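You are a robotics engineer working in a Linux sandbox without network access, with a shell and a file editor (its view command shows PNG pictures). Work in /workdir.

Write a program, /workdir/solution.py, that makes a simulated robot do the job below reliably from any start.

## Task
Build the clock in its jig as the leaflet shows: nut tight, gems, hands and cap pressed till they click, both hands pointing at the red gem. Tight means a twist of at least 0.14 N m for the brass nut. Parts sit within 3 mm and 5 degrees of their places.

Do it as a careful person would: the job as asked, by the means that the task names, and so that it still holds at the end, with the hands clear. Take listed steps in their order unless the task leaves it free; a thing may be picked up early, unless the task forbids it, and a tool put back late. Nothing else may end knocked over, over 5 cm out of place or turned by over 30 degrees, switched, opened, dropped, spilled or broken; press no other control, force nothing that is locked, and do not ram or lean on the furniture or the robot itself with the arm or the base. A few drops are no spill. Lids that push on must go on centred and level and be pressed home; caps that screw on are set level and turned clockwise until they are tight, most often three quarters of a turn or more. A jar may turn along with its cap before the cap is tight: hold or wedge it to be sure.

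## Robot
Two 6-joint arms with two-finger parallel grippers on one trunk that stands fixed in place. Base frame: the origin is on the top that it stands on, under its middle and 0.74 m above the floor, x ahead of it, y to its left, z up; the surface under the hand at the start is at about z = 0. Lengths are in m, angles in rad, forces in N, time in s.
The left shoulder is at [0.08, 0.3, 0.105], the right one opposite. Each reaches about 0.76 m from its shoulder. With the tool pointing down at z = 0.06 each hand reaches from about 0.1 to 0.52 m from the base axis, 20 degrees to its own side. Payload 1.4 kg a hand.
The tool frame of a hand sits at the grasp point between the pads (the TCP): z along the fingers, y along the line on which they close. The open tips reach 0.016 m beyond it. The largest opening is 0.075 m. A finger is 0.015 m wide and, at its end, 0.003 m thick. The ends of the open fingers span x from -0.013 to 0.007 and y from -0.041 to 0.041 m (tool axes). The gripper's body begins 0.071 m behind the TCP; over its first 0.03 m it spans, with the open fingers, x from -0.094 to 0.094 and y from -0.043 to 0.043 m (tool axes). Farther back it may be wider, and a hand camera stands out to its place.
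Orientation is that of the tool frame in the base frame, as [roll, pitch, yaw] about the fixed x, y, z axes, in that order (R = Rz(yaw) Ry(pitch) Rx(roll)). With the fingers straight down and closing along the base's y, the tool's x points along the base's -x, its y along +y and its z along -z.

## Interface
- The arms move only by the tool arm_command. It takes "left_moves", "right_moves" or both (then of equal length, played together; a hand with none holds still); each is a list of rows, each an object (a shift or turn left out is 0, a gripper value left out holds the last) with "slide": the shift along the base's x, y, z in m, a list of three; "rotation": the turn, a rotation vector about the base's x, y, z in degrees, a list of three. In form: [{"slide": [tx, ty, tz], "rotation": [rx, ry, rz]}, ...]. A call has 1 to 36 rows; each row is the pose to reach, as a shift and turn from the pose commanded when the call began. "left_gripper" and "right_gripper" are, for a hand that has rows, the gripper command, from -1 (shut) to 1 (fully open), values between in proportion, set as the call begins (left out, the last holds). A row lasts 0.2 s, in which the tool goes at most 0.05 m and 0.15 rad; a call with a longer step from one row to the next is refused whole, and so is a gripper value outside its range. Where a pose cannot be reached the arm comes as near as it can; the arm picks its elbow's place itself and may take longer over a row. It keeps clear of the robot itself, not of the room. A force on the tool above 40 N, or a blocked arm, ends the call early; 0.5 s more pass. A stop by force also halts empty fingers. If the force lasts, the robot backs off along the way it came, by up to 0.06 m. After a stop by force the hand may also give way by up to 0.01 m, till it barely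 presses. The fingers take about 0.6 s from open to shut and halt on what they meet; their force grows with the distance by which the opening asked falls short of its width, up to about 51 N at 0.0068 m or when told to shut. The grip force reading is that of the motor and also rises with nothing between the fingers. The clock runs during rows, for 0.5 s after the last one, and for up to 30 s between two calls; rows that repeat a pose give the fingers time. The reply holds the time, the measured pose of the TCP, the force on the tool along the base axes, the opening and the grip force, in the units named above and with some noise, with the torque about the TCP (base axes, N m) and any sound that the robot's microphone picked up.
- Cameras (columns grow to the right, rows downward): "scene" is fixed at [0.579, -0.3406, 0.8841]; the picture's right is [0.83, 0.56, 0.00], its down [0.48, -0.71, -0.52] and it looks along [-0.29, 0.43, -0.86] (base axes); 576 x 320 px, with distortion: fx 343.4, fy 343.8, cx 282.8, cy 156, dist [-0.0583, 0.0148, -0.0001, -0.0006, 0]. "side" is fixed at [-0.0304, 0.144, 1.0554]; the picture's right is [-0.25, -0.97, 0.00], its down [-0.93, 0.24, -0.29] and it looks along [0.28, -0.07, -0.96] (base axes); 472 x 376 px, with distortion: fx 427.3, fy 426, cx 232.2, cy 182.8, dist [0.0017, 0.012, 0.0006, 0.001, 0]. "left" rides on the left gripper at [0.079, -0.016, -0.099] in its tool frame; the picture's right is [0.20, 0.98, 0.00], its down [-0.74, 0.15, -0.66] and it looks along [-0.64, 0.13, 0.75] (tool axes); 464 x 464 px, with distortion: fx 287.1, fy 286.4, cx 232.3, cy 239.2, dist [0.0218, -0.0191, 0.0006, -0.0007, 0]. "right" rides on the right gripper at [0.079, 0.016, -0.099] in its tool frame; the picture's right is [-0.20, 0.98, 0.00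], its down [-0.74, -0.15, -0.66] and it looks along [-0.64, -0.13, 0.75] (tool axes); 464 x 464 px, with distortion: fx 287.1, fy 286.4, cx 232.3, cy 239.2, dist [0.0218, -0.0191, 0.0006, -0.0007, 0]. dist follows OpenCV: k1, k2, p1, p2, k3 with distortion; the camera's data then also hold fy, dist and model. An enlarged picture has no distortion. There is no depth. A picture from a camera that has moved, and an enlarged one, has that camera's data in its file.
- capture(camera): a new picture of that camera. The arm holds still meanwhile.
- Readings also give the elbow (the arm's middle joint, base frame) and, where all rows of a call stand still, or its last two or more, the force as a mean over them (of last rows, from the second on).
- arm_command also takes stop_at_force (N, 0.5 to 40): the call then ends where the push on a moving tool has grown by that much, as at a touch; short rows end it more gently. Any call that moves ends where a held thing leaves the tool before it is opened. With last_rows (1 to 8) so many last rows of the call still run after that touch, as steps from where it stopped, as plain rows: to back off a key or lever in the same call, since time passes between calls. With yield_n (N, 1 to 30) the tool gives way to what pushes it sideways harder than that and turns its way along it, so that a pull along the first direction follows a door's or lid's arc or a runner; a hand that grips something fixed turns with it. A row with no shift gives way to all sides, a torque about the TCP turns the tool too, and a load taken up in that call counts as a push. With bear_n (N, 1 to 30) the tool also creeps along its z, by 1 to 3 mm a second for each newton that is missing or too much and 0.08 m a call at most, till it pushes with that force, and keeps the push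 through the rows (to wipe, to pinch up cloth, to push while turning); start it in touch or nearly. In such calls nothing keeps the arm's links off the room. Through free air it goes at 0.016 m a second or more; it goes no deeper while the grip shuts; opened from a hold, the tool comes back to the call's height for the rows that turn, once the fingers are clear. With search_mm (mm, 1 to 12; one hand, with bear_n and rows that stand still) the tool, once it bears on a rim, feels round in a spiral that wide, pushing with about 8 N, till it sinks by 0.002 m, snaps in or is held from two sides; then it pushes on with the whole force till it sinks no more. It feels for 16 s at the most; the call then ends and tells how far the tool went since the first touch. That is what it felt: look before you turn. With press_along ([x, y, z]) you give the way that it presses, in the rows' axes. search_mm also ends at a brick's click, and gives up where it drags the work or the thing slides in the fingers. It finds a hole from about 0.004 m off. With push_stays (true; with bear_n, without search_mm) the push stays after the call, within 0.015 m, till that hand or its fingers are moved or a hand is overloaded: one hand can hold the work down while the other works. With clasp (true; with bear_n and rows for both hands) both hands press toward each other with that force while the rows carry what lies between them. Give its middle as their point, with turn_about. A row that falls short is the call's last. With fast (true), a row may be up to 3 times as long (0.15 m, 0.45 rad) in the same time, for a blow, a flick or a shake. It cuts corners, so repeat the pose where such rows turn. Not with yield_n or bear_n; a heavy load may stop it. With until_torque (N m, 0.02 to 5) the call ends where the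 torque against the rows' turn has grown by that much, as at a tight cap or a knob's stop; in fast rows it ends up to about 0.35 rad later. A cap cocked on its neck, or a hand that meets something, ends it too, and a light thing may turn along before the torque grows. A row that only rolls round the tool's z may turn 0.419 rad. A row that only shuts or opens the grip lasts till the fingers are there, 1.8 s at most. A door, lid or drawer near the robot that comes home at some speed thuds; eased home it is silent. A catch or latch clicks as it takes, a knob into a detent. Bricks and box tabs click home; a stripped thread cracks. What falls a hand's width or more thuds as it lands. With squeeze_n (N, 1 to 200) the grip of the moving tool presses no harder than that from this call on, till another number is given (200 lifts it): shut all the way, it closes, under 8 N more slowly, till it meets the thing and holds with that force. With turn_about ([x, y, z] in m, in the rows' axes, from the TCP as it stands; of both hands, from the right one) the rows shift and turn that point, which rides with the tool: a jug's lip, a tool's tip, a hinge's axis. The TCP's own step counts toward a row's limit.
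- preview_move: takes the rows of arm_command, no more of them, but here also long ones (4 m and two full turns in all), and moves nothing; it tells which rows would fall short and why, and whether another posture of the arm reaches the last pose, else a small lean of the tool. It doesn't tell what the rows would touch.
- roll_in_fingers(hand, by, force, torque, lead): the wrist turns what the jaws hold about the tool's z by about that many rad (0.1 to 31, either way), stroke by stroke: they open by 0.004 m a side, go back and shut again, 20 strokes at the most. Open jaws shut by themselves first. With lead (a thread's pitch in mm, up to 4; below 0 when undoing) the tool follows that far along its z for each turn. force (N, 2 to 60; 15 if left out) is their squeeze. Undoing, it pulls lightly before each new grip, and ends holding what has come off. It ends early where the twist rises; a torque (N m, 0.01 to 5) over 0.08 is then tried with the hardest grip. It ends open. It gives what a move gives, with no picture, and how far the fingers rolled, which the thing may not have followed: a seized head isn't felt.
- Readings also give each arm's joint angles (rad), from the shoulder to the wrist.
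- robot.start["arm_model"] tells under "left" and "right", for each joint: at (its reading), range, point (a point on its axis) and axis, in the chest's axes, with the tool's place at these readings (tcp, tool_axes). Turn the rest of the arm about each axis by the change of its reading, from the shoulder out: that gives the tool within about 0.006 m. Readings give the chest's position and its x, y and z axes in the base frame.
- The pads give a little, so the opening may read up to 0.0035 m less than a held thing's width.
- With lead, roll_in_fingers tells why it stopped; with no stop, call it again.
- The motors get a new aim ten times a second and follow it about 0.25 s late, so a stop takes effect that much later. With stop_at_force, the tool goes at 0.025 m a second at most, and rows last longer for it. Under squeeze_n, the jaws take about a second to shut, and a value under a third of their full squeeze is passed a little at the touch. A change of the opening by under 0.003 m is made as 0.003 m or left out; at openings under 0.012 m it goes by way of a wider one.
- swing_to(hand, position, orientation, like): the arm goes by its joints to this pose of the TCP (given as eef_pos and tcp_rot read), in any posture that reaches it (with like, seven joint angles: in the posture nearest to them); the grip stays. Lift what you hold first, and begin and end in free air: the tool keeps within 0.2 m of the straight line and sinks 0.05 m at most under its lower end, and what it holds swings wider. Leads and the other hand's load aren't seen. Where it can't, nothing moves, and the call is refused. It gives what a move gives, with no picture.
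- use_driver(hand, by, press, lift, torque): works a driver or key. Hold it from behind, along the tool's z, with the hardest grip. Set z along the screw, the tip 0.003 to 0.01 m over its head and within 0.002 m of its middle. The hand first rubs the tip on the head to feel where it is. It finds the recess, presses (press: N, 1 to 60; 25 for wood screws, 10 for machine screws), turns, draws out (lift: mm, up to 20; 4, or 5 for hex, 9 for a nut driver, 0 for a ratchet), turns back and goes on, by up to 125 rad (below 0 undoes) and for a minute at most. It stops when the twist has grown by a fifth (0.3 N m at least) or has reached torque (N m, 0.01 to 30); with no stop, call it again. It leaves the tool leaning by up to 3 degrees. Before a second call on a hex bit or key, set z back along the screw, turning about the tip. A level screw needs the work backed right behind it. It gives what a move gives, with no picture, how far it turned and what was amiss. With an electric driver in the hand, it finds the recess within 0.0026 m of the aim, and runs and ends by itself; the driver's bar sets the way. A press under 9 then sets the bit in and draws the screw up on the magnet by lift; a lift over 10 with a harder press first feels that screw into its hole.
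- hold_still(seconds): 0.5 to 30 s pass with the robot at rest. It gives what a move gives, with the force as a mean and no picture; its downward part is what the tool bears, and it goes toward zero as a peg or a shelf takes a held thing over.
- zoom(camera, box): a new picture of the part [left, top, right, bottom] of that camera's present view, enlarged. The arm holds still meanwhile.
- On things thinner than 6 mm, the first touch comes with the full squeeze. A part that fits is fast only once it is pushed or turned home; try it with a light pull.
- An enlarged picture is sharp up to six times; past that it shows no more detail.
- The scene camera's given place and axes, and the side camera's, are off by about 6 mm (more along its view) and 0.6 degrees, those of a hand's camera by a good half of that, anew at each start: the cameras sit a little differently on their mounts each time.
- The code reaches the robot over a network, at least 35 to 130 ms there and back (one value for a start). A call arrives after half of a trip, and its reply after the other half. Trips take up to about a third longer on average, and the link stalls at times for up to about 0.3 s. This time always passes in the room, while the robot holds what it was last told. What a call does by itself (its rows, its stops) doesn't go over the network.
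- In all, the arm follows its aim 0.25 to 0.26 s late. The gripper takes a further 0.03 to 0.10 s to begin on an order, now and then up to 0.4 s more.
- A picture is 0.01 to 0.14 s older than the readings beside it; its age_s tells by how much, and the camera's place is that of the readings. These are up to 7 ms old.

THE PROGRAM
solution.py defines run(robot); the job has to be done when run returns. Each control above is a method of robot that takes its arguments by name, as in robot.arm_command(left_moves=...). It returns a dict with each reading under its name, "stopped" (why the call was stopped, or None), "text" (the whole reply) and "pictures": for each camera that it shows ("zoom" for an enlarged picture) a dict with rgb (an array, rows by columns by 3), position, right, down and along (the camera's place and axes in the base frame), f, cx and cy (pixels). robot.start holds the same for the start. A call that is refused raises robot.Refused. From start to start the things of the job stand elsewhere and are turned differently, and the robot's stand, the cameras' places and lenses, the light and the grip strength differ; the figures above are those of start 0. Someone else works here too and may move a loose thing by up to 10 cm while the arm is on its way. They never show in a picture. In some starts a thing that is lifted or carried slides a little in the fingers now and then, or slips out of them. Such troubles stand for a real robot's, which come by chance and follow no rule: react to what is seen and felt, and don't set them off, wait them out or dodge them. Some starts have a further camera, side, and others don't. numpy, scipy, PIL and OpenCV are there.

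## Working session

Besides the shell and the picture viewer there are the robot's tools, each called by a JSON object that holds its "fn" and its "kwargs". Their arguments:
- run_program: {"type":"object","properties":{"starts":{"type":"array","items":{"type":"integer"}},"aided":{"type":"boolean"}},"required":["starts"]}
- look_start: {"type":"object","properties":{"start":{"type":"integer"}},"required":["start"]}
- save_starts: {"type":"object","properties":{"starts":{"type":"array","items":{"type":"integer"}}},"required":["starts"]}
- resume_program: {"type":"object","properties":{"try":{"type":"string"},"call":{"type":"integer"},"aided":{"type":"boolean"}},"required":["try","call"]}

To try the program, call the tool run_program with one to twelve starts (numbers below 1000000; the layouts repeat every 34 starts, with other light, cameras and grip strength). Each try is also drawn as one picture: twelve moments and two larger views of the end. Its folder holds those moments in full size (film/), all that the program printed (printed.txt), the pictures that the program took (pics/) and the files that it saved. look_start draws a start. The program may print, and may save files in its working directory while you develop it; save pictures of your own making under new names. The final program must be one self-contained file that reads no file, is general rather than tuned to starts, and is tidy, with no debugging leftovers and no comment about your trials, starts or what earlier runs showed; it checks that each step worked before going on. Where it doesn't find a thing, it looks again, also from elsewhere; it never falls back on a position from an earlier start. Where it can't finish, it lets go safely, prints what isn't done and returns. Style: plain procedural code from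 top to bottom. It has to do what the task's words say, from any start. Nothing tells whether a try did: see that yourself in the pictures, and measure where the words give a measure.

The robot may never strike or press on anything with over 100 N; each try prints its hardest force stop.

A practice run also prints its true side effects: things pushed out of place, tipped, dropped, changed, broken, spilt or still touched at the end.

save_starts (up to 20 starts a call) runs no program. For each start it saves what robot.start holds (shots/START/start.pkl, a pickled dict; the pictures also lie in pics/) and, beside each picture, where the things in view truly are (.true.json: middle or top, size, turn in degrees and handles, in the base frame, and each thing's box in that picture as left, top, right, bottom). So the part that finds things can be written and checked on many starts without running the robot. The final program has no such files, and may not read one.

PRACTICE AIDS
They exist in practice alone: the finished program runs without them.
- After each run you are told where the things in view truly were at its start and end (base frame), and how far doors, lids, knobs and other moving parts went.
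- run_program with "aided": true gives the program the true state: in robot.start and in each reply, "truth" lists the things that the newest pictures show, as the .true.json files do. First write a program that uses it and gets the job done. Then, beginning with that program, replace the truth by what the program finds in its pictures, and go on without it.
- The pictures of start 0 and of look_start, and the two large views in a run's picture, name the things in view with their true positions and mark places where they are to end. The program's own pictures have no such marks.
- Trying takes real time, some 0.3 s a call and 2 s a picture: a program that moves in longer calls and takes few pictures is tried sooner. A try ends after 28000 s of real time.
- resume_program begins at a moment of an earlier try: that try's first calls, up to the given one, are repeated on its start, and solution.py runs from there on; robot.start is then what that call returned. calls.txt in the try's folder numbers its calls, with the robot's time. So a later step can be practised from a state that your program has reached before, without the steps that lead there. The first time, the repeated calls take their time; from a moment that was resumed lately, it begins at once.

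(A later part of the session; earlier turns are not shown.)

```bash
cd /workdir && cat src/10_geometry.py src/15_shapes.py src/16_parts.py src/20_arm.py
```

```text
"""Builds the sunflower clock of the leaflet with two arms and the cameras on their hands."""
from types import SimpleNamespace as Record

import cv2
import numpy as np
from scipy.optimize import least_squares
from scipy.spatial import ConvexHull
from scipy.spatial.transform import Rotation

MM = 0.001
DEG = np.pi / 180
UP = np.array([0.0, 0.0, 1.0])
HANDS = ("left", "right")


class Trouble(Exception):
    """A step did not work."""


# ---------------------------------------------------------------- poses (4 x 4 matrices)

def unit(v):
    return v / np.maximum(np.linalg.norm(v, axis=-1, keepdims=True), 1e-12)


def wrap(angle):
    return (angle + np.pi) % (2 * np.pi) - np.pi


def pose(rotation=None, position=(0, 0, 0)):
    T = np.eye(4)
    if rotation is not None:
        T[:3, :3] = rotation
    T[:3, 3] = position
    return T


def turn(vector):
    return cv2.Rodrigues(np.asarray(vector, float))[0]


def turn_of(rotation):
    return Rotation.from_matrix(rotation).as_rotvec()


def turn_onto(a, b):
    """The smallest rotation that takes direction a to direction b."""
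    axis = np.cross(a, b)
    return turn(unit(axis) * np.arctan2(np.linalg.norm(axis), np.dot(a, b)))


def level(position, yaw=0.0):
    return pose(turn(UP * yaw), position)


def yaw_of(T):
    return np.arctan2(T[1, 0], T[0, 0])


def tilt_of(T):
    return np.arccos(np.clip(T[2, 2], -1, 1))


def inverse(T):
    return pose(T[:3, :3].T, -T[:3, :3].T @ T[:3, 3])


def placed(T, points):
    return np.asarray(points, float) @ T[:3, :3].T + T[:3, 3]


def shifted(T, shift):
    return pose(T[:3, :3], T[:3, 3] + shift)


def nudged(T, x):
    """T turned about its own origin by x[:3] and shifted by x[3:], in the outer axes."""
    return pose(turn(x[:3]) @ T[:3, :3], T[:3, 3] + x[3:6])


def difference(A, B):
    """The turn and shift that take B to A."""
    return np.r_[turn_of(A[:3, :3] @ B[:3, :3].T), A[:3, 3] - B[:3, 3]]


def circle(radius, z=0.0, count=24):
    a = np.arange(count) * 2 * np.pi / count
    return np.c_[radius * np.cos(a), radius * np.sin(a), np.full(count, z)]




# ---------------------------------------------------------------- shapes: lists of convex solids and flat marks, in mm

def solid(colour, points):
    points = np.asarray(points, float) * MM
    planes = ConvexHull(points).equations
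    return Record(colour=colour, points=points, planes=planes[np.unique(planes.round(5), axis=0, return_index=True)[1]])


def mark(colour, outline, z):
    """A flat patch that faces up. Its outline runs anticlockwise."""
    return Record(colour=colour, points=np.c_[np.asarray(outline)[:, :2], np.full(len(outline), z)] * MM, planes=None)


def lathe(colour, *rings, at=(0, 0)):
    return solid(colour, np.concatenate([circle(radius, z, 32) + [*at, 0] for radius, z in rings]))


def spot(colour, radius, z, at=(0, 0)):
    return mark(colour, circle(radius) + [*at, 0], z)


def oblong(x0, x1, y0, y1, corner=0.0):
    middles = ((x1 - corner, y1 - corner), (x0 + corner, y1 - corner), (x0 + corner, y0 + corner), (x1 - corner, y0 + corner))
    return np.array([(x + corner * np.cos(a), y + corner * np.sin(a)) for i, (x, y) in enumerate(middles)
                     for a in (i + np.linspace(0, 1, 5 if corner else 1)) * np.pi / 2])


def prism(colour, outline, bottom, top):
    return solid(colour, [(x, y, z) for z in (bottom, top) for x, y in outline])


def mosaic(colour, inside, z, cell=2.8):
    """The patch of the dial's tiles whose middles pass the test inside(radius, angle)."""
    x, y = np.meshgrid(*2 * [(np.arange(68) - 33.5) * cell])
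    tiles = np.kron(inside(np.hypot(x, y), np.arctan2(y, x)), np.ones((6, 6))).astype(np.uint8)
    outline = max(cv2.findContours(tiles, cv2.RETR_EXTERNAL, cv2.CHAIN_APPROX_SIMPLE)[0], key=len)[::-1, 0]
    return mark(colour, (np.round((outline + 0.5) / 6) - 34) * cell, z)


def gripper_shape(gap):
    """The two finger tips, the two finger roots and the body, in the tool frame."""
    def section(z, x0, x1, y0, y1):
        return [(x, gap / 2 / MM + y, z) for x in (x0, x1) for y in (y0, y1)]
    knee = section(-11.3, -28, 7, 0.65, 7.7)
    parts = (section(16, -6, 6.5, 0, 3) + knee, knee + section(-58, 7.5, 7.6, 3.9, 27) + section(-35, -53.6, -53, 3.4, 13) + section(-58, -53.6, -53, 3.4, 13))
    return [solid("black", np.array(part) * [1, side, 1]) for part in parts for side in (1, -1)] + [prism(None, oblong(-94, 8, -72, 72), -100, -56)]


def gem_shape(colour):
    return [lathe("brass", (1.3, -4), (2.5, -2), (2.4, 0)), lathe("brass", (7.4, 0), (8, 0.6), (8, 8)),
            lathe(colour, (7.5, 8), (6.5, 10.7), (4, 13.2))]


def hand_shape(colour, bore, *half_blade):
    return [lathe(colour, (7, 0), (7, 8)), prism(colour, [*half_blade, *[(x, -y) for x, y in half_blade]], 1.5, 3.2), spot(None, bore, 8)]


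BASE_TOP, POCKET_FLOOR, PLATE_TOP, TRAY_TOP, BOARD_TOP, POST_TOP, PEDESTAL_TOP = np.array([40, 20, 14, 12, 8, 18, 30]) * MM
GEM_RING, PEG_RADIUS, DIAL_RADIUS = np.array([76, 50, 95]) * MM
HALF_POCKET = [(24.5, 27.5), (8, 27.5), (8, 47.7), (-20, 47.7), (-20, 27.5), (-36.6, 27.5)]

SHAPES = {
    "base": [prism("pine", oblong(-94, 94, -94, 94), 4, 14), prism("oak", oblong(-75, 75, -75, 75, 12), 14, 39.3),
             mark(None, oblong(-75, 75, -75, 75, 12), 40), mark(None, HALF_POCKET + [(x, -y) for x, y in HALF_POCKET[::-1]], 39.5),
             lathe("brass", (2.2, 40), (2.2, 43), (1.2, 44.5), at=(50, 0)),
             *[prism(None, oblong(76, 91.6, -38, 38) @ turn(UP * k * np.pi / 2)[:2, :2], 14, 25) for k in range(4)]],
    "tray": [prism("pine", oblong(-60, 60, -80, 80, 4), 0, 12), *[spot(None, 2.8, 12, (x, y)) for x in (-40, 0, 40) for y in (-60, -20, 20, 60)]],
    "board": [prism("pine", oblong(-56, 56, -111, 111), 0, 8)],
    "movement": [prism(None, oblong(-36, 24, -27, 27, 2.6), 0, 16), mark("label", oblong(-32.2, -20, -23.1, 23.1), 16.1),
                 lathe("brass", (4, 16), (4, 33), (3, 34)), lathe("steel", (2.5, 34), (2.5, 41.3), (1.8, 42)), lathe("steel", (1.25, 42), (1.25, 54.5))],
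    "dial": [lathe(None, (95, 0), (95, 3.8)), mosaic("white", lambda r, a: r < 87.3, 4), mosaic("navy", lambda r, a: r < 64.4, 4),
             mosaic("yellow", lambda r, a: r < 47 + 10.5 * np.abs(np.sin(6 * a)) ** 1.5, 4),
             mosaic("orange", lambda r, a: r < 29.75 + 11.25 * np.abs(np.cos(6 * a)) ** 0.7, 4), mosaic("brown", lambda r, a: r < 19.4, 4)],
    "rubber washer": [lathe("rubber", (12, 0), (12, 4)), spot(None, 4.6, 4)],
    "steel washer": [lathe(None, (11, 0), (11, 1.8)), spot("steel", 11, 2), spot(None, 4.7, 2)],
    "nut": [lathe("brass", (10.3, 0), (11, 0.7), (11, 7.3), (10.3, 8)), spot(None, 4.5, 8)],
    "hour hand": hand_shape("black", 3, (6, 3), (27.7, 6.2), (42, 0.8)),
    "minute hand": hand_shape("white", 1.6, (6, 2.6), (40, 4), (62, 0.5)),
    "cap": [lathe("brass", (6.5, 0), (6.5, 8)), lathe("purple", (5.85, 8), (4.95, 10.2), (3.15, 12))],
    **{colour + " gem": gem_shape(colour) for colour in ("red", "blue", "green", "pink")},
    "gem": gem_shape(None),
    "pedestal": [lathe(None, (46, 0), (46, 30))],
}


# ---------------------------------------------------------------- the arms

ARM_BASE = {"left": np.array([0.06, 0.3, 0.0]), "right": np.array([0.06, -0.3, 0.0])}
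SHOULDER_OUT, SHOULDER_UP = 0.02, 0.105
LINKS, FOREARM_RISE = np.array([0.2640, 0.2522, 0.0740]), 1.8110
WRIST_IN_TOOL = np.array([-0.044, 0.0, -0.1663])
FINGERS_DOWN = np.diag([-1.0, 1.0, -1.0])
JOINT_LOW = np.array([-2.5, -1.536, 0.035, -1.536, -1.536, -2.059])
JOINT_HIGH = np.array([2.5, 2.059, 3.054, 1.536, 1.536, 2.059])
FULL_GAP = 0.075

robot = None
reading = {}
read_pose = {}
arm_error = {hand: np.zeros(12) for hand in HANDS}  # of the six joints, then the turn and shift of the arm's foot
opening = {hand: FULL_GAP for hand in HANDS}


def forward(q):
    """The tool's pose from the arm's foot. q: bearing, shoulder, elbow, wrist pitch, swing, roll."""
    rises = np.array([np.pi / 2 - q[1], FOREARM_RISE - q[1] - q[2], np.pi / 2 - q[1] - q[2] - q[3]])
    out, up = SHOULDER_OUT + LINKS @ np.cos(rises), SHOULDER_UP + LINKS @ np.sin(rises)
    R = turn(UP * q[0]) @ turn([0, q[1] + q[2] + q[3] - np.pi, 0]) @ turn([q[4], 0, 0]) @ turn(UP * q[5]) @ FINGERS_DOWN
    return pose(R, [out * np.cos(q[0]), out * np.sin(q[0]), up] - R @ WRIST_IN_TOOL)


def backward(T):
    """The joint angles for a pose from the arm's foot, and the room left before the elbow is nearly straight."""
    upper, fore, link = LINKS
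    wrist = placed(T, WRIST_IN_TOOL)
    bearing = np.arctan2(wrist[1], wrist[0])
    R = turn(-UP * bearing) @ T[:3, :3] @ FINGERS_DOWN
    pitch, swing, roll = np.arctan2(R[0, 2], R[2, 2]), -np.arcsin(np.clip(R[1, 2], -1, 1)), np.arctan2(R[1, 0], R[1, 1])
    out = np.hypot(wrist[0], wrist[1]) - SHOULDER_OUT + link * np.sin(pitch)
    up = wrist[2] - SHOULDER_UP + link * np.cos(pitch)
    span = np.hypot(out, up)
    at_shoulder = np.arccos(np.clip((upper ** 2 + span ** 2 - fore ** 2) / (2 * upper * span), -1, 1))
    at_wrist = np.arccos(np.clip((fore ** 2 + span ** 2 - upper ** 2) / (2 * fore * span), -1, 1))
    shoulder = np.pi / 2 - np.arctan2(up, out) - at_shoulder
    elbow = FOREARM_RISE - np.pi / 2 + at_shoulder + at_wrist
    stretch = at_shoulder + at_wrist - 0.3 - 10 * max(span - upper - fore, 0)
    return np.array([bearing, shoulder, elbow, pitch + np.pi - shoulder - elbow, swing, roll]), stretch


def foot_of(hand, error):
    return nudged(pose(None, ARM_BASE[hand]), error[6:])


def pose_at(hand, q):
    """Where the tool truly is when the motors stand at q."""
    return foot_of(hand, arm_error[hand]) @ forward(q + arm_error[hand][:6])


def joints_for(hand, T):
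    """The motor angles that put the tool at T, and the room left to the nearest limit (below 0: out of reach)."""
    q, stretch = backward(inverse(foot_of(hand, arm_error[hand])) @ T)
    q -= arm_error[hand][:6]
    return q, min(np.min(q - JOINT_LOW), np.min(JOINT_HIGH - q), stretch)


def motor_angles(hand, read):
    return backward(shifted(read, -ARM_BASE[hand]))[0]


def as_read(hand, T):
    return shifted(forward(joints_for(hand, T)[0]), ARM_BASE[hand])


def take_readings(reply):
    reading.update({key: value for key, value in reply.items() if key.startswith(HANDS)})
    for hand in HANDS:
        if hand + "_eef_pos" in reply:
            read_pose[hand] = pose(Rotation.from_euler("xyz", reply[hand + "_tcp_rot"]).as_matrix(), reply[hand + "_eef_pos"])


def tool(hand):
    return pose_at(hand, motor_angles(hand, read_pose[hand]))


def hand_turn(heading, lean=0.0, side=0.0):
    """Fingers down with the camera looking along heading, then leaned ahead and aside."""
    return turn(UP * heading) @ turn([side, 0, 0]) @ turn([0, -lean, 0]) @ FINGERS_DOWN


def call(control, **arguments):
    try:
        reply = getattr(robot, control)(**arguments)
    except robot.Refused as refusal:
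        raise Trouble(f"{control} was refused: {refusal}")
    take_readings(reply)
    return reply


def command(hand, steps, gap=None, **options):
    """One arm_command. Each step is a turn and a shift from the present pose."""
    rows = [{"rotation": (np.asarray(s[:3]) / DEG).tolist(), "slide": np.asarray(s[3:], float).tolist()} for s in steps]
    if gap is not None:
        opening[hand] = gap
        options[hand + "_gripper"] = float(np.clip(2 * gap / FULL_GAP - 1, -1, 1))
    return call("arm_command", **{hand + "_moves": rows}, **options)


def between(A, B, stride, twist=0.13):
    """Poses on the straight way from A to B, A left out."""
    d = difference(B, A)
    count = int(np.ceil(max(np.linalg.norm(d[3:]) / stride, np.linalg.norm(d[:3]) / twist, 1)))
    return [nudged(A, d * (i + 1) / count) for i in range(count)]


def follow(hand, poses, stride=0.04, rest=2, **options):
    """Takes the tool through these true poses."""
    way = [read_pose[hand]]
    for T in poses:
        way += between(way[-1], as_read(hand, T), stride)
    way += way[-1:] * rest
    for first in range(0, len(way) - 1, 36):
        reply = command(hand, [difference(T, way[first]) for T in way[first + 1:first + 37]], **options)
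        if reply["stopped"]:
            break
    return reply
```

```bash
cd /workdir && cat src/30_vision.py src/35_table.py
```

```text
# ---------------------------------------------------------------- pictures

# Hue and its spread in degrees; saturation where it starts, is full, and ends; brightness from and to (the table's is 1).
COLOURS = {
    "red": (358, 13, 0.40, 0.65, 2, 0.2, 9), "pink": (340, 15, 0.12, 0.32, 0.7, 0.45, 9),
    "blue": (222, 18, 0.20, 0.50, 2, 0.15, 9), "green": (135, 30, 0.15, 0.45, 2, 0.1, 9),
    "purple": (282, 26, 0.15, 0.42, 2, 0.15, 9), "label": (108, 16, 0.30, 0.55, 2, 0.35, 9),
    "rubber": (5, 11, 0.45, 0.70, 2, 0.3, 9), "brass": (40, 14, 0.22, 0.82, 2, 0.15, 9),
    "steel": (0, 999, -1, 0, 0.22, 0.3, 9), "black": (0, 999, -1, 0, 0.4, 0, 0.55), "white": (0, 999, -1, 0, 0.22, 0.85, 9),
    "pine": (35, 10, 0.18, 0.32, 0.55, 0.4, 9), "oak": (29, 8, 0.40, 0.56, 0.78, 0.25, 9),
    "navy": (228, 25, 0.20, 0.45, 2, 0.1, 1.1), "yellow": (50, 9, 0.45, 0.70, 2, 0.5, 9),
    "orange": (29, 10, 0.60, 0.85, 2, 0.7, 9), "brown": (20, 13, 0.35, 0.60, 2, 0.1, 0.8),
}

mount_given = {}
mount_error = {hand: np.zeros(6) for hand in HANDS}
table_colour = {}


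def camera_pose(picture):
    axes = np.array([picture["right"], picture["down"], picture["along"]], float).T
    return pose(Rotation.from_matrix(axes).as_matrix(), picture["position"])


def mount(hand):
    return nudged(np.eye(4), mount_error[hand]) @ mount_given[hand]


def view_of(camera, picture):
    view = Record(camera=camera, raw=picture["rgb"].astype(np.float32), given=camera_pose(picture),
                  K=np.array([[picture["f"], 0, picture["cx"]], [0, picture.get("fy", picture["f"]), picture["cy"]], [0, 0, 1]]),
                  dist=np.array(picture.get("dist", np.zeros(5)), float), gap=reading.get(camera + "_finger_gap"))
    return refreshed(view)


def refreshed(view):
    """Applies what is known by now of the arm, the camera's mount and its colour cast."""
    view.rgb = view.raw / table_colour.get(view.camera, np.float32(130))
    view.T, view.gripper = view.given, []
    if view.camera in HANDS:
        view.q = motor_angles(view.camera, view.given @ inverse(mount_given[view.camera]))
        view.tool = pose_at(view.camera, view.q)
        view.T = view.tool @ mount(view.camera)
        view.gripper = gripper_shape(view.gap)
    view.eye = view.T[:3, 3]
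    return view


def project(view, points):
    local = (np.asarray(points, float) - view.eye) @ view.T[:3, :3]
    flat = local[..., :2] / np.maximum(local[..., 2:], 1e-3)
    x, y = flat[..., 0], flat[..., 1]
    k1, k2, p1, p2 = view.dist[:4]
    r2 = np.minimum(x * x + y * y, 2.0)
    grow = 1 + k1 * r2 + k2 * r2 * r2
    bent = np.stack([x * grow + 2 * p1 * x * y + p2 * (r2 + 2 * x * x), y * grow + 2 * p2 * x * y + p1 * (r2 + 2 * y * y)], -1)
    return bent * view.K.diagonal()[:2] + view.K[:2, 2]


def on_plane(view, pixels, z):
    flat = cv2.undistortPoints(np.asarray(pixels, float).reshape(-1, 1, 2), view.K, view.dist).reshape(-1, 2)
    rays = np.c_[flat, np.ones(len(flat))] @ view.T[:3, :3].T
    return view.eye + rays * ((z - view.eye[2]) / np.minimum(rays[:, 2:], -1e-3))


def pixel_size(view, point):
    return max((point - view.eye) @ view.T[:3, 2], 0.02) / view.K[0, 0]


def sample(view, pixels):
    pixels = pixels.astype(np.float32)
    return cv2.remap(view.rgb, pixels[..., 0], pixels[..., 1], cv2.INTER_LINEAR, borderMode=cv2.BORDER_REPLICATE)


def likeness(rgb, colour):
    """From 0 to 1: how well each pixel has this colour."""
    hue, spread, faint, full, vivid, dark, bright = COLOURS[colour]
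    h, s, v = np.moveaxis(cv2.cvtColor(np.ascontiguousarray(rgb, np.float32), cv2.COLOR_RGB2HSV), -1, 0)
    v = np.log(np.maximum(v, 0.01))
    margins = [(spread - np.abs((h - hue + 180) % 360 - 180)) / 6, (s - faint) / (full - faint) - 0.5, (vivid - s) / 0.12,
               (v - float(np.log(dark + 0.002))) / 0.5, (float(np.log(bright)) - v) / 0.5]
    return np.clip(np.min(margins, axis=0) + 0.5, 0, 1)


def blocked(eye, points, solids, margin=0.0, reach=1.0):
    """Which of the lines of sight from the eye to the points meet one of the solids."""
    hit = np.zeros(len(points), bool)
    for piece in solids:
        if piece.planes is not None:
            rate = (points - eye) @ piece.planes[:, :3].T + 1e-15
            crossing = (margin - piece.planes[:, 3] - piece.planes[:, :3] @ eye) / rate
            hit |= np.where(rate < 0, crossing, 0).max(1) < np.minimum(np.where(rate > 0, crossing, 9).min(1), reach)
    return hit


def in_sight(view, points, margin=0.7 * MM):
    pixels = project(view, points)
    seen = np.all((pixels > 2) & (pixels < np.array(view.rgb.shape[1::-1]) - 3), axis=1)
    if view.gripper:
        back = inverse(view.tool)
        seen[seen] = ~blocked(placed(back, view.eye), placed(back, points[seen]), view.gripper, margin)
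    return seen


# ---------------------------------------------------------------- fitting a shape to a picture

def outline_of(view, shape, T, count=300):
    """Points on the edges of the shape that face the camera, with their outward normals in the picture and colours."""
    eye = placed(inverse(T), view.eye)
    loops = []
    for piece in shape:
        corners = piece.points
        if piece.planes is not None:
            corners = corners[cv2.convexHull(project(view, placed(T, corners)).astype(np.float32), clockwise=True, returnPoints=False)[:, 0]]
        elif eye[2] < corners[0, 2]:
            continue
        corners = np.r_[corners, corners[:1]]
        loops.append((piece, corners, np.r_[0, np.cumsum(np.linalg.norm(np.diff(corners, axis=0), axis=1))]))
    spacing = max(sum(way[-1] for _, _, way in loops) / count, 1.5 * pixel_size(view, T[:3, 3]))
    points, normals, colours = [], [], []
    for piece, corners, way in loops:
        at = np.arange(min(spacing, way[-1]) / 2, way[-1], spacing)
        here, ahead = (np.stack([np.interp(s, way, c) for c in corners.T], 1) for s in (at, at + 0.01 * MM))
        others = [other for other in shape if other is not piece]
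        free = ~blocked(eye, here, others, -0.1 * MM)
        if piece.colour:
            free &= ~blocked(eye, here, [other for other in others if other.colour == piece.colour and piece.planes is not None], 0.1 * MM, 9)
        along = unit(project(view, placed(T, ahead[free])) - project(view, placed(T, here[free])))
        points.append(placed(T, here[free]))
        normals.append(along[:, ::-1] * [-1, 1])
        colours += [piece.colour or ""] * free.sum()
    return np.concatenate(points), np.concatenate(normals), np.array(colours)


def grid(reach, step):
    """Shifts within reach along each axis."""
    axes = [np.arange(-np.floor(r / step + 0.01), np.floor(r / step + 0.01) + 1) * step for r in reach]
    return np.stack(np.meshgrid(*axes), -1).reshape(-1, 3)


def open_pixels(view):
    """1 where the picture shows something other than the gripper."""
    mask = np.ones(view.rgb.shape[:2], np.uint8)
    for piece in view.gripper:
        cv2.fillConvexPoly(mask, cv2.convexHull(project(view, placed(view.tool, piece.points)).round().astype(np.int32)), 0)
    return cv2.erode(mask, np.ones((5, 5), np.uint8))


def match(view, shape, starts, shifts, step, count=120):
    """Tries each start with each shift. For each start: how well the colours fill the outline, and the best pose."""
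    width = max(0.7 * step / pixel_size(view, starts[0][:3, 3]), 1.0)
    visible = open_pixels(view).astype(np.float32)
    maps = {colour: cv2.GaussianBlur(likeness(view.rgb, colour), (0, 0), 0.5 * width) for colour in {piece.colour for piece in shape} - {None}}
    found = []
    for T in starts:
        points, normals, colours = outline_of(view, shape, T, count)
        total, seen = 0.0, 0.0
        for colour in set(colours) - {""}:
            pixels = project(view, points[colours == colour] + shifts[:, None]).astype(np.float32)
            across = (normals[colours == colour] * width).astype(np.float32)
            inner, outer, shown = (cv2.remap(image, at, None, cv2.INTER_LINEAR) for image, at in
                                   ((maps[colour], pixels - across), (maps[colour], pixels + across), (visible, pixels)))
            total, seen = total + np.sum((inner - outer) * shown, axis=1), seen + shown.sum(1)
        score = total / np.maximum(seen, 0.6 * np.sum(colours != ""))
        found.append((score.max(), shifted(T, shifts[score.argmax()])))
    return sorted(found, key=lambda entry: -entry[0])


def seek_edges(view, pixels, normals, colours, reach):
    """How far along each normal the picture's edge lies, within reach, and from 0 to 1 how clear it is."""
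    step = max(reach / 8, 0.5)
    half, side = max(int(round(0.9 / step)), 1), 6
    offsets = np.arange(-int(reach / step) - 1 - side, int(reach / step) + 2 + side) * step
    lines = pixels[:, None] + normals[:, None] * offsets[:, None]
    rgb = np.mean([sample(view, lines + k * step * normals[:, None, ::-1] * [-1, 1]) for k in (-1, 0, 1)], axis=0)
    tone = np.log(rgb + 0.12)
    tone -= 0.6 * tone.mean(-1, keepdims=True)
    score = np.linalg.norm(np.roll(tone, half, 1) - np.roll(tone, -half, 1), axis=-1)[:, side:-side]
    weight = np.full(score.shape, 0.7)
    for colour in set(colours) - {""}:
        like = likeness(rgb[colours == colour], colour)
        fall = np.mean([np.roll(like, k, 1) - np.roll(like, -k, 1) for k in range(half, side + 1)], axis=0)[:, side:-side]
        weight[colours == colour] = np.clip(0.15 + 1.7 * fall, 0.02, 1)
    offsets, rows = offsets[side:-side], np.arange(len(score))
    peaks = (score[:, 1:-1] >= score[:, :-2]) & (score[:, 1:-1] >= score[:, 2:])
    strength = (score / (score + 0.08) * weight)[:, 1:-1] * peaks
    best = np.argmax(strength * np.exp(-0.7 * (offsets[1:-1] / reach) ** 2), axis=1)
    before, peak, after = (score[rows, best + i] for i in range(3))
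    fraction = np.clip(0.5 * (after - before) / (2 * peak - before - after + 1e-9), -0.5, 0.5)
    return offsets[best + 1] + fraction * step, np.clip(1.6 * strength[rows, best], 0, 1)


def fit(views, shape, start, slack, reach, axes=np.eye(3), count=300, expected=None):
    """Moves the shape from start till its edges lie on those in the views.

    slack: how far (rad and m, about and along the axes) it may lie from the expected pose, or else from start.
    reach: how far edges are sought at first. The result's quality runs from 0 to 1.
    """
    prior = np.eye(7)  # the seventh unknown is how much blur swells all outlines
    prior[:6, :6] = np.kron(np.eye(2), axes.T) / np.asarray(slack)[:, None]
    T = start
    for scale in (1, 1, 0.6, 0.4, 0.25, 0.15, 0.1, 0.1):
        rows, misses, weights, spans = [], [], [], []
        for view in views:
            points, normals, colours = outline_of(view, shape, T, count)
            seen = in_sight(view, points)
            if seen.sum() < 8:
                continue
            points, normals, colours = points[seen], normals[seen], colours[seen]
            pixels = project(view, points)
            size = pixel_size(view, T[:3, 3])
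            span = max(scale * reach / size, 1.5, 0.6 * MM / size)
            miss, clear = seek_edges(view, pixels, normals, colours, span)
            slope = np.stack([np.sum((project(view, points + 1e-5 * e) - pixels) * normals, 1) for e in np.eye(3)], 1) / 1e-5
            noise = max(0.7, 0.12 * MM / size)
            rows.append(np.c_[np.cross(points - T[:3, 3], slope), slope, np.full(len(slope), max(0.2, 0.1 * MM / size))] / noise)
            misses.append(miss / noise)
            weights.append(clear)
            spans.append(np.full(len(miss), span / noise))
        if not rows:
            return Record(T=start, quality=0.0, knowledge=np.zeros((6, 6)))
        rows, misses, weights, spans = (np.concatenate(part) for part in (rows, misses, weights, spans))
        move, pull = np.zeros(7), prior.T @ prior @ np.r_[difference(start if expected is None else expected, T), 0]
        for _ in range(4):
            trust = weights / (1 + ((misses - rows @ move) / (0.35 * spans)) ** 2)
            knowledge = rows.T @ (rows * trust[:, None])
            move = np.linalg.solve(knowledge + prior.T @ prior, rows.T @ (trust * misses) + pull)
        T = nudged(T, move)
    return Record(T=T, quality=float(np.mean(trust)), knowledge=knowledge[:6, :6])


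# ---------------------------------------------------------------- calibration

fixes = []


def find_fingers(views):
    """Sets the camera's place on its hand by where the finger tips show."""
    shifts = []
    for view in views:
        tips, T, bare = view.gripper[:2], view.tool, Record(**{**vars(view), "gripper": []})
        start = match(bare, tips, [T], grid([0.010, 0.010, 0.020], 2 * MM) @ view.T[:3, :3].T, 2 * MM)[0][1]
        found = fit([bare], tips, start, [1e-4] * 3 + [0.01] * 3, 2.5 * MM)
        if found.quality > 0.45:
            shifts.append((inverse(found.T) @ T)[:3, 3])
    if not shifts:
        raise Trouble(f"the {views[0].camera} camera does not show the fingers")
    mount_error[views[0].camera][3:] += np.median(shifts, axis=0)


def add_fix(view, thing, found):
    """Keeps where a view showed a thing that lies level at a known height."""
    spread = [0.2 * DEG] * 3 + [1 * MM + 0.003 * np.linalg.norm(found.T[:3, 3] - view.eye)] * 3
    covariance = 6 * np.linalg.inv(found.knowledge + np.eye(6)) + np.diag(spread) ** 2
    fixes.append(Record(hand=view.camera, q=view.q, thing=thing,
                        seen=inverse(view.T) @ found.T, weight=np.linalg.inv(np.linalg.cholesky(covariance))))


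def calibrate():
    """Finds the errors of the arms and the tilts of their cameras with which all fixes agree, and where the things then lie."""
    seen = list({id(fix.thing): fix.thing for fix in fixes}.values())
    index = {id(thing): 30 + 3 * i for i, thing in enumerate(seen)}
    likely = np.tile(np.r_[[2.5 * DEG] * 6, [0.8 * DEG] * 2, 0.1 * DEG, [4 * MM] * 3, [0.3 * DEG] * 3], 2)

    def place(x, thing):
        i = index[id(thing)]
        return level([x[i], x[i + 1], thing.T[2, 3]], x[i + 2])

    def misses(x):
        errors = {hand: x[15 * i:15 * i + 15] for i, hand in enumerate(HANDS)}
        feet = {hand: foot_of(hand, errors[hand][:12]) for hand in HANDS}
        mounts = {hand: pose(turn(errors[hand][12:]), mount_error[hand][3:]) @ mount_given[hand] for hand in HANDS}
        shown = np.array([feet[fix.hand] @ forward(fix.q + errors[fix.hand][:6]) @ mounts[fix.hand] @ fix.seen for fix in fixes])
        meant = np.array([place(x, fix.thing) for fix in fixes])
        apart = np.c_[turn_of(shown[:, :3, :3] @ meant[:, :3, :3].transpose(0, 2, 1)), (shown - meant)[:, :3, 3]]
        return np.concatenate([x[:30] / likely] + [fix.weight @ d for fix, d in zip(fixes, apart)])

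    if not fixes:
        return
    x = np.concatenate([np.r_[arm_error[hand], mount_error[hand][:3]] for hand in HANDS] + [[*thing.T[:2, 3], yaw_of(thing.T)] for thing in seen])
    for loss in ("soft_l1", "cauchy"):
        x = least_squares(misses, x, loss=loss, f_scale=2.0, x_scale=0.01, max_nfev=15, ftol=1e-4).x
    for i, hand in enumerate(HANDS):
        arm_error[hand], mount_error[hand][:3] = x[15 * i:15 * i + 12], x[15 * i + 12:15 * i + 15]
    for thing in seen:
        thing.T = place(x, thing)
    return misses(x)[30:].reshape(-1, 6)


# ---------------------------------------------------------------- what lies on the table, as a map of heights

MAP_CORNER, MAP_CELLS = np.array([-0.2, -0.9]), (1100, 1800)
POSTS = [(-32, 81), (-32, 31), (-32, -19), (-32, -69), (28, 86), (28, -14)]
ROBOT_FEET = [lathe(None, (52, 0), (52, 30)), lathe(None, (35, 0), (35, 400)),
              *[piece for y in (300, -300) for piece in (prism(None, oblong(20, 100, y - 102, y + 102), 0, 5), lathe(None, (48, 0), (48, 200), at=(60, y)))]]
# What stands with a thing without being part of its shape. The leaflet leans behind the jig, the lantern kit stands to its right.
AROUND = {
    "base": [prism(None, oblong(-14, 14, -116, 116), 0, 8),
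             *[prism(None, oblong(185 + 0.3 * z, 400, -190, 290), 0, z + 20) for z in range(0, 300, 20)],
             prism(None, oblong(-80, 400, -900, -425), 0, 18), prism(None, oblong(-70, 400, -900, -440), 0, 135), prism(None, oblong(110, 400, -900, -440), 0, 175)],
    "board": [lathe(None, (6, 8), (6, 18), at=at) for at in POSTS],
}

things = []


def all_of(kind):
    return [thing for thing in things if thing.kind == kind]


def the(kind):
    if not all_of(kind):
        raise Trouble(f"the {kind} was not found")
    return all_of(kind)[0]


def note(kind, T):
    things.append(Record(kind=kind, T=T, fixed=False, misses=0))
    return things[-1]


def forget(thing):
    things[:] = [rest for rest in things if rest is not thing]


def cells(points):
    return np.clip(np.round((np.asarray(points)[..., :2] - MAP_CORNER) / MM), 0, np.array(MAP_CELLS) - 1).astype(np.int32)


def height_map(among, widen=0.0):
    """The greatest height over each square mm, with every outline widened."""
    bodies = [piece.points for piece in ROBOT_FEET] + [
        placed(thing.T, piece.points) for thing in among for piece in SHAPES[thing.kind] + AROUND.get(thing.kind, []) if piece.planes is not None]
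    heights = np.zeros(MAP_CELLS, np.float32)
    for points in sorted(bodies, key=lambda points: points[:, 2].max()):
        outline = cv2.convexHull(cells(points)[:, ::-1].copy())
        cv2.fillConvexPoly(heights, outline, points[:, 2].max())
        if widen:
            cv2.polylines(heights, [outline], True, points[:, 2].max(), int(2 * widen / MM))
    return heights


def height_at(heights, points):
    at = cells(points)
    return heights[at[..., 0], at[..., 1]]
```

```bash
cd /workdir && cat src/37_moving.py src/40_survey.py src/45_small.py
```

```text
# ---------------------------------------------------------------- moving clear of things

SHOULDER = np.eye(6)[1]
LIFTS = (0, 0.06, 0.12, 0.2, 0.3, 0.45)
lenses = {}


def corners_of(kind):
    return np.concatenate([piece.points for piece in SHAPES[kind]])


def gripper_points(gap):
    """Points on the finger ends and on the rest of the gripper, in the tool frame."""
    half = gap / 2 / MM
    ends = [(x, side * (half + y), z) for z, heel, thick in ((16, -6, 3), (9, -11.6, 4.2), (2, -17.3, 5.4), (-11.3, -28, 7.7))
            for x in np.linspace(heel, 6.5, 4) for y in (0, thick) for side in (1, -1)]
    rest = [(x, side * (half + y), z) for x, y, z in ((-53, 13, -35), (-23, 15, -35), (7, 17, -35), (7, 27, -58), (-23, 20, -58), (-53, 13, -58), (-94, 4, -62))
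            for side in (1, -1)]
    rest += [(x, side * y, z) for x, y in ((-94, 25), (-70, 43), (-44, 43), (-18, 43), (8, 43), (45, 20)) for side in (1, 0, -1) for z in (-71, -86, -101)]
    rest += [(x, y, z) for x in (78, 95, 112) for y in (-33, 0, 33) for z in (-98, -115, -132)]
    rest += [(x, y, z) for x in (-82, -63, -44, -25, -6) for y in (-40, 0, 40) for z in (-120, -140, -160, -180, -200)]
    return np.array(ends) * MM, np.array(rest) * MM


def clearance(heights, points):
    return np.min(points[..., 2] - height_at(heights, points))


def room_around(among):
    return Record(fine=height_map(among, 1.5 * MM), wide=height_map(among, 10 * MM))


def fits(room, T, gap):
    ends, rest = gripper_points(gap)
    return clearance(room.fine, placed(T, ends)) > 0.3 * MM and clearance(room.wide, placed(T, rest)) > 4 * MM


def joint_way(hand, corners, step=0.09):
    way = []
    for a, b in zip(corners, corners[1:]):
        count = int(np.ceil(np.abs(b - a).max() / step))
        way += [pose_at(hand, a + (b - a) * (i + 1) / count) for i in range(count)]
        way += way[-1:]
    return way


def travel(hand, T, held=None):
    """Goes to T by the joints, lifted at the shoulder as far as it takes to pass over everything."""
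    first, last = joints_for(hand, tool(hand))[0], joints_for(hand, T)[0]
    points = np.concatenate(gripper_points(opening[hand]) + ((placed(held.inside, corners_of(held.thing.kind)),) if held else ()))
    heights = height_map([thing for thing in things if not held or thing is not held.thing], 15 * MM)
    best = (-np.inf, None)
    for up, down in sorted(((a, b) for a in LIFTS for b in LIFTS), key=sum):
        corners = [first, first - up * SHOULDER, last - down * SHOULDER, last]
        clear = min(clearance(heights, placed(step, points)) for step in [pose_at(hand, corners[1])] + joint_way(hand, corners[1:3], 0.04))
        best = max(best, (clear, corners), key=lambda entry: entry[0])
        if clear > 15 * MM:
            break
    way = joint_way(hand, best[1])
    reply = follow(hand, way or [T])
    if reply["stopped"]:
        raise Trouble(f"the {hand} arm was stopped: {reply['stopped']}")


def settle(hand, T, tolerance=0.7 * MM):
    """Takes up what the soft joints leave undone. Every move scatters a little, so it asks less with each try."""
    for allowed in tolerance * 1.12 ** np.arange(8):
        if np.linalg.norm(difference(T, tool(hand)) * [0.03, 0.03, 0.03, 1, 1, 0.7]) < allowed:
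            return True
        follow(hand, [T], 0.01)
    return False


def park(hand):
    q = np.array([90 * DEG if hand == "left" else -90 * DEG, -0.45, 2.0, 1.35, 0, 0])
    if np.abs(joints_for(hand, tool(hand))[0] - q).max() > 0.2:
        travel(hand, pose_at(hand, q))


def partner(hand):
    return HANDS[1 - HANDS.index(hand)]


def bearing_of(hand, point):
    return np.arctan2(*(point - ARM_BASE[hand])[1::-1])


def viewpoint(hand, point, room, distance=0.22, aside=0.0):
    """A tool pose from which the hand's camera sees the point clear of the fingers, or None."""
    poses = []
    for lean in np.arange(-10, 61, 10) * DEG:
        for heading in np.arange(-100, 101, 20) * DEG:
            for away in np.array([1, 0.85, 1.2, 1.4]) * distance:
                R = hand_turn(bearing_of(hand, point) + heading, lean)
                T = pose(R, point - R @ placed(mount(hand), away * unit(np.array([0, -0.4, 1]))))
                poses.append((abs(heading - aside) + 1.5 * abs(lean) + 2 * abs(away / distance - 1), T))
    for _, T in sorted(poses, key=lambda entry: entry[0]):
        if joints_for(hand, T)[1] > 0.06 and fits(room, shifted(T, -0.02 * UP), FULL_GAP):
            return T
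    return None


def take(hand, box=None):
    picture = call("capture", camera=hand)["pictures"][hand] if box is None else call("zoom", camera=hand, box=box)["pictures"]["zoom"]
    read_pose[hand] = camera_pose(picture) @ inverse(mount_given[hand])
    return view_of(hand, picture)


def close_up(hand, point, radius):
    """An enlarged picture of what lies within radius of the point."""
    lens, size = lenses[hand], lenses[hand].size
    lens.T = tool(hand) @ mount(hand)
    lens.eye = lens.T[:3, 3]
    half = int(np.clip(radius / pixel_size(lens, point), size.min() / 12, size.min() / 2))
    middle = np.clip(project(lens, point), half, size - half).astype(int)
    return take(hand, [int(edge) for edge in (*(middle - half), *(middle + half))])


# ---------------------------------------------------------------- finding the large things

# Colour by which it is first spotted, height of that colour, height of its foot, turns to try in degrees.
LARGE = {
    "dial": ("yellow", 0.034, PEDESTAL_TOP, range(0, 30, 6)),
    "base": ("oak", BASE_TOP, 0.0, range(-18, 19, 6)),
    "tray": ("pine", TRAY_TOP, 0.0, range(-90, 90, 9)),
    "board": ("pine", BOARD_TOP, 0.0, range(-45, 46, 6)),
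}
ROUGH, LEVEL = [6 * DEG] * 3 + [0.03] * 3, [1 * DEG, 1 * DEG, 6 * DEG, 0.01, 0.01, 4 * MM]


def learn_colour_cast(views):
    """Takes the grey of the table as white."""
    pixels = np.concatenate([view.raw[:len(view.raw) // (3 if view.gripper else 1):3, ::3].reshape(-1, 3) for view in views])
    pixels = pixels[pixels.max(1) > np.percentile(pixels.max(1), 30)] + 1
    grey = np.median(pixels[np.ptp(pixels, axis=1) < 0.25 * pixels.max(1)], axis=0)
    for _ in range(2):
        grey = np.median(pixels[np.ptp(np.log(pixels / grey), axis=1) < 0.1], axis=0)
    table_colour[views[0].camera] = grey.astype(np.float32)


def patches(view, colour, z, least, most, sureness=0.6):
    """The middles of the patches of this colour that show between least and most square mm if they lie at height z."""
    mask = (likeness(view.rgb, colour) > sureness) * open_pixels(view)
    _, _, stats, middles = cv2.connectedComponentsWithStats(mask)
    keep = np.nonzero(stats[1:, 4] > 3)[0] + 1
    points = on_plane(view, middles[keep], z) if len(keep) else []
    return [p for p, count in zip(points, stats[keep, 4]) if least < count * (pixel_size(view, p) / MM) ** 2 < most
            and -0.03 < p[0] < 0.6 and np.linalg.norm(p - view.eye) < (0.65 if view.gripper else 1.5)]


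def share_in_sight(view, shape, T):
    return np.mean(in_sight(view, outline_of(view, shape, T, 100)[0]))


def twelve_o_clock(view, T):
    """The dial's pose with x toward its white triangle, or None where that doesn't show."""
    turns = [T @ level((0, 0, 0), hour * np.pi / 6) for hour in range(12)]
    spots = np.array([placed(t, [[56 * MM, 0, 4 * MM]])[0] for t in turns])
    white = sample(view, project(view, spots)[None])[0].min(1) * in_sight(view, spots)
    best, second = np.argsort(-white)[:2]
    return turns[best] if white[best] > max(0.7, 1.7 * white[second]) else None


def fit_large(view, kind, starts, slack, reach):
    found = max((fit([view], SHAPES[kind], T, slack, reach) for T in starts), key=lambda f: f.quality)
    return found if found.quality > (0.4 if kind == "dial" else 0.5) and share_in_sight(view, SHAPES[kind], found.T) > 0.55 else None


def refind(view, kind, T, slack, reach):
    """Looks for the thing within reach of T."""
    if (T[:3, 3] - view.eye) @ view.T[:3, 2] < 0.05 or share_in_sight(view, SHAPES[kind], T) < 0.45:
        return None
    if reach < 10 * MM:
        return fit_large(view, kind, [T], slack, reach)
    starts = [T @ level([0, 0, z * slack[5]], a * DEG) for z in (-0.7, 0, 0.7) for a in (-7, 0, 7)]
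    ranked = match(view, SHAPES[kind], starts, grid([reach, reach, 0], reach / 6), reach / 6)
    return fit_large(view, kind, [T for _, T in ranked[:3]], slack, reach / 2.5)


def spot_large(view, kind, slack, taken):
    """Looks for the thing anywhere in the view where the map of heights is not taken."""
    colour, top, foot, turns = LARGE[kind]
    results = []
    for seed in patches(view, colour, top, 900, 50000):
        if height_at(taken, seed) == 0:
            starts = [level([*seed[:2], foot], a * DEG) for a in turns]
            score, best = match(view, SHAPES[kind], starts, grid([0.07, 0.07, 0], 0.01), 0.01, 80)[0]
            results.append(score > 0.15 and height_at(taken, best[:3, 3]) == 0 and refind(view, kind, best, slack, 0.03))
    found = max(filter(None, results), key=lambda f: f.quality, default=None)
    if found and kind == "dial":
        T = twelve_o_clock(view, found.T)
        found = None if T is None else fit_large(view, kind, [T], slack, 2 * MM)
    return found


def flat_at(T, z):
    return level([*T[:2, 3], z], yaw_of(T))


def find_large(views, kind, slack):
    """Notes the thing where most of the views show it."""
    taken = height_map(things)
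    sightings = [(view, found) for view in views if (found := spot_large(view, kind, slack, taken))]
    groups = [[(view, other) for view, other in sightings if np.linalg.norm((found.T - other.T)[:2, 3]) < 2 * slack[3]
               and abs(wrap(yaw_of(found.T) - yaw_of(other.T))) < 15 * DEG] for _, found in sightings]
    if groups:
        group = max(groups, key=lambda group: sum(found.quality ** 3 for _, found in group))
        thing = note(kind, flat_at(max(group, key=lambda entry: entry[1].quality)[1].T, LARGE[kind][2]))
        for view, found in group:
            add_fix(view, thing, found)
        calibrate()


def take_bearings(views, reaches):
    """Calibrates the arms on the large things in these views."""
    for reach in reaches:
        fixes.clear()
        for view in map(refreshed, views):
            for thing in things:
                slack = [2 * DEG] * 3 + [0.01] * 3 if reach < 10 * MM else [4 * DEG] * 3 + [0.02] * 3
                found = thing.kind in LARGE and refind(view, thing.kind, thing.T, slack, reach)
                if found:
                    add_fix(view, thing, found)
        calibrate()
    for view in views:
        refreshed(view)


# ---------------------------------------------------------------- finding the small parts

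GEMS = ("red gem", "blue gem", "green gem", "pink gem", "gem")  # the last is one whose colour does not show
POINTED = ("movement", "hour hand", "minute hand")
# Colour by which a part is first spotted, least and most square mm of it, tilts in degrees at which the part may rest.
SMALL = {
    "movement": ("label", 150, 1000, [0]),
    "rubber washer": ("rubber", 200, 700, [0]),
    "steel washer": ("steel", 100, 500, [0]),
    "hour hand": ("black", 150, 900, [0]),
    "minute hand": ("white", 150, 900, [0]),
    "cap": ("purple", 12, 200, [0, 90, 125, 180]),
    **{kind: (kind.split()[0], 12, 300, [0, 31, 90, 118, 134, 180]) for kind in GEMS[:4]},
    "nut": ("brass", 130, 700, [0]),
    "gem": ("brass", 60, 400, [90, 118, 134, 180]),
}


def waist(kind):
    """The middle of the band by which the part is gripped, in its own frame."""
    return UP * {"movement": 25, "rubber washer": 2, "steel washer": 1}.get(kind, 4) * MM


def centre(thing):
    return placed(thing.T, waist(thing.kind))


def floor_map():
    return height_map([thing for thing in things if thing.kind not in SMALL])


def waist_height(kind, rotation, floor):
    """How high the waist of the part is when it rests on the floor."""
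    in_hole = kind in GEMS and rotation[2, 2] > 0.97 and floor > BOARD_TOP + MM
    return floor + rotation[2] @ waist(kind) - (0 if in_hole else np.min(corners_of(kind) @ rotation[2]))


def by_waist(kind, rotation, point):
    return pose(rotation, point - rotation @ waist(kind))


def ways_to_rest(view, kind, point, floors):
    """The poses in which the part may lie on the line of sight to the point."""
    floor = float(np.median(height_at(floors, point + grid([5 * MM, 5 * MM, 0], 5 * MM))))
    turns = [turn(UP * yaw * DEG) @ turn([0, tilt * DEG, 0]) for tilt in SMALL[kind][3]
             for yaw in range(0, 360, 8 if kind in POINTED else 20 if tilt % 180 else 360)]
    return [by_waist(kind, R, on_plane(view, project(view, point), waist_height(kind, R, floor))[0]) for R in turns]


def overlay(view, kind, starts, reach):
    """Slides a drawing of each start over the picture. For each: the share of it that its colours fill, and the pose there."""
    middle, span = placed(starts[0], waist(kind)), np.linalg.norm(corners_of(kind) - waist(kind), axis=1).max()
    size = pixel_size(view, middle)
    zoom = size / max(span / 26, reach / 60)
    half, slide = int(1.3 * span / size * zoom) + 4, int(reach / size * zoom) + 1
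    offsets = np.arange(-half - slide, half + slide + 1) / zoom
    pixels = (project(view, middle) + np.stack(np.meshgrid(offsets, offsets), -1)).astype(np.float32)
    rgb = cv2.remap(cv2.GaussianBlur(view.rgb, (0, 0), 0.4 / min(zoom, 1)), pixels, None, cv2.INTER_LINEAR)
    counts = cv2.remap(open_pixels(view), pixels, None, cv2.INTER_NEAREST)
    colours = sorted({piece.colour for piece in SHAPES[kind]} - {None})
    likes = [likeness(rgb, colour) for colour in colours]
    glare = np.clip(rgb.min(-1) - 2, -1, 0)
    votes = [np.clip(4 * (like - min(np.median(like), 0.5)) - 1, glare, 1) * counts for like in likes]
    results = []
    for T in starts:
        drawing, anchor = np.zeros((2 * half + 1, 2 * half + 1), np.uint8), placed(T, waist(kind))
        from_above = (view.eye - anchor) @ T[:3, 2] > 0
        for piece in SHAPES[kind] if from_above else [piece for piece in SHAPES[kind][::-1] if piece.planes is not None]:
            corners = ((project(view, placed(T, piece.points)) - project(view, anchor)) * zoom * 0.97 + half) * 16
            cv2.fillConvexPoly(drawing, cv2.convexHull(corners.astype(np.int32)), (colours + [None]).index(piece.colour) + 1, cv2.LINE_8, 4)
        total = 0
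        for i, vote in enumerate(votes):
            region = (drawing == i + 1).astype(np.float32)
            ring = cv2.dilate(region, np.ones((5, 5), np.uint8)) - region
            total = total + cv2.matchTemplate(vote, region, cv2.TM_CCORR) - cv2.matchTemplate(np.maximum(vote, 0), ring, cv2.TM_CCORR)
        best = np.array(np.unravel_index(total.argmax(), total.shape)[::-1])
        results.append((total.max(), np.sum((drawing > 0) & (drawing <= len(colours))), shifted(T, view.T[:3, :2] @ (best - slide) * size / zoom)))
    area = np.mean([area for _, area, _ in results])
    return sorted(((total / area, T) for total, _, T in results), key=lambda entry: -entry[0])


def grounded(view, found, floors):
    """The found pose, slid along the line of sight onto the likeliest floor."""
    point, R = centre(found), found.T[:3, :3]
    doubt = 2 * MM + 10 * pixel_size(view, point)
    options = []
    for floor in np.unique(height_at(floors, point + grid([0.024, 0.024, 0], 3 * MM))):
        moved = on_plane(view, project(view, point), waist_height(found.kind, R, floor))[0]
        over = np.any(height_at(floors, moved + grid([3 * MM, 3 * MM, 0], 3 * MM)) == floor)
        options.append((((moved[2] - point[2]) / doubt) ** 2 + 12 * (not over) - min(floor, 0.05) / (6 * MM), moved))
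    return by_waist(found.kind, R, min(options, key=lambda option: option[0])[1])


def fit_small(view, kind, T, slack, reach, axes=np.eye(3), expected=None):
    """Fits the part about its waist. The score tells how well its colours fill its outline."""
    offset = pose(None, waist(kind))
    shape = [Record(colour=piece.colour, points=piece.points - waist(kind),
                    planes=None if piece.planes is None else piece.planes @ offset) for piece in SHAPES[kind]]
    found = fit([view], shape, T @ offset, slack, reach, axes, 200, None if expected is None else expected @ offset)
    found.T, found.kind = found.T @ inverse(offset), kind
    found.score = overlay(view, kind, [found.T], 0)[0][0]
    return found


def gem_colour(view, T):
    """The kind of the gem at T by the colour of as much of its dome as shows."""
    dome = np.concatenate([circle(r * MM, z * MM) for r, z in ((7.1, 9.6), (6.2, 11.4), (4.6, 13), (2, 13.4))])
    points = placed(T, dome[~blocked(placed(inverse(T), view.eye), dome, SHAPES["gem"], -0.05 * MM)])
    points = points[in_sight(view, points)]
    if len(points) < 4:
        return "gem"
    rgb = sample(view, project(view, points)[None])
    shares = [likeness(rgb, colour).mean() for colour in ("red", "blue", "green", "pink")]
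    return GEMS[int(np.argmax(shares + [0.25]))]


def locate(view, kind, starts, reach, floors):
    """The best fit of a resting part that lies within reach of one of these poses, or None."""
    ranked = overlay(view, kind, starts, reach)
    if ranked[0][0] < 0.12:
        return None
    sharp = pixel_size(view, starts[0][:3, 3]) < 0.35 * MM
    tilt = 4 * DEG if sharp and kind not in POINTED else 0.5 * DEG
    found = max((fit_small(view, kind, T, [tilt, tilt, 10 * DEG] + [4 * MM if sharp else 1 * MM] * 3, 1.5 * MM) for _, T in ranked[:3 if sharp else 1]),
                key=lambda found: found.quality + found.score)
    found = fit_small(view, kind, grounded(view, found, floors), [0.3 * tilt, 0.3 * tilt, 10 * DEG, 8 * MM, 8 * MM, 1 * MM], 1.2 * MM)
    if kind in GEMS:
        found.kind = gem_colour(view, found.T)
    least = 0.25 if kind in GEMS[:4] + ("cap",) else 0.45
    return found if found.quality > least and found.score > 0.15 and share_in_sight(view, SHAPES[kind], found.T) > 0.7 else None


def noted_near(view, point, radius):
    """Whether a part is already noted close to the line of sight to the point."""
    ray = unit(point - view.eye)
    return any(np.linalg.norm(np.cross(placed(thing.T, piece.points.mean(0)) - view.eye, ray)) < radius
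               for thing in things if thing.kind in SMALL for piece in SHAPES[thing.kind])


def find_small(views, highest=0.02):
    """Notes the parts that the views show on floors up to this height, going by the clearest sightings first."""
    floors = floor_map()
    seeds = [(kind == "gem", pixel_size(view, seed) / unit(view.eye - seed)[2], view, kind, seed) for view in views
             for kind, (colour, least, most, _) in SMALL.items() if kind in GEMS or not all_of(kind)
             for seed in patches(view, colour, 0.016, least, most) if pixel_size(view, seed) < 1.15 * MM]
    for _, _, view, kind, seed in sorted(seeds, key=lambda entry: entry[:2]):
        if kind not in GEMS and all_of(kind) or height_at(floors, seed) > highest or noted_near(view, seed, 11 * MM):
            continue
        found = locate(view, kind, ways_to_rest(view, kind, seed, floors), 0.036 if kind in POINTED else 0.007, floors)
        if found and found.T[2, 3] < highest + 0.015 and not noted_near(view, centre(found), 9 * MM):
            note(found.kind, found.T)
```

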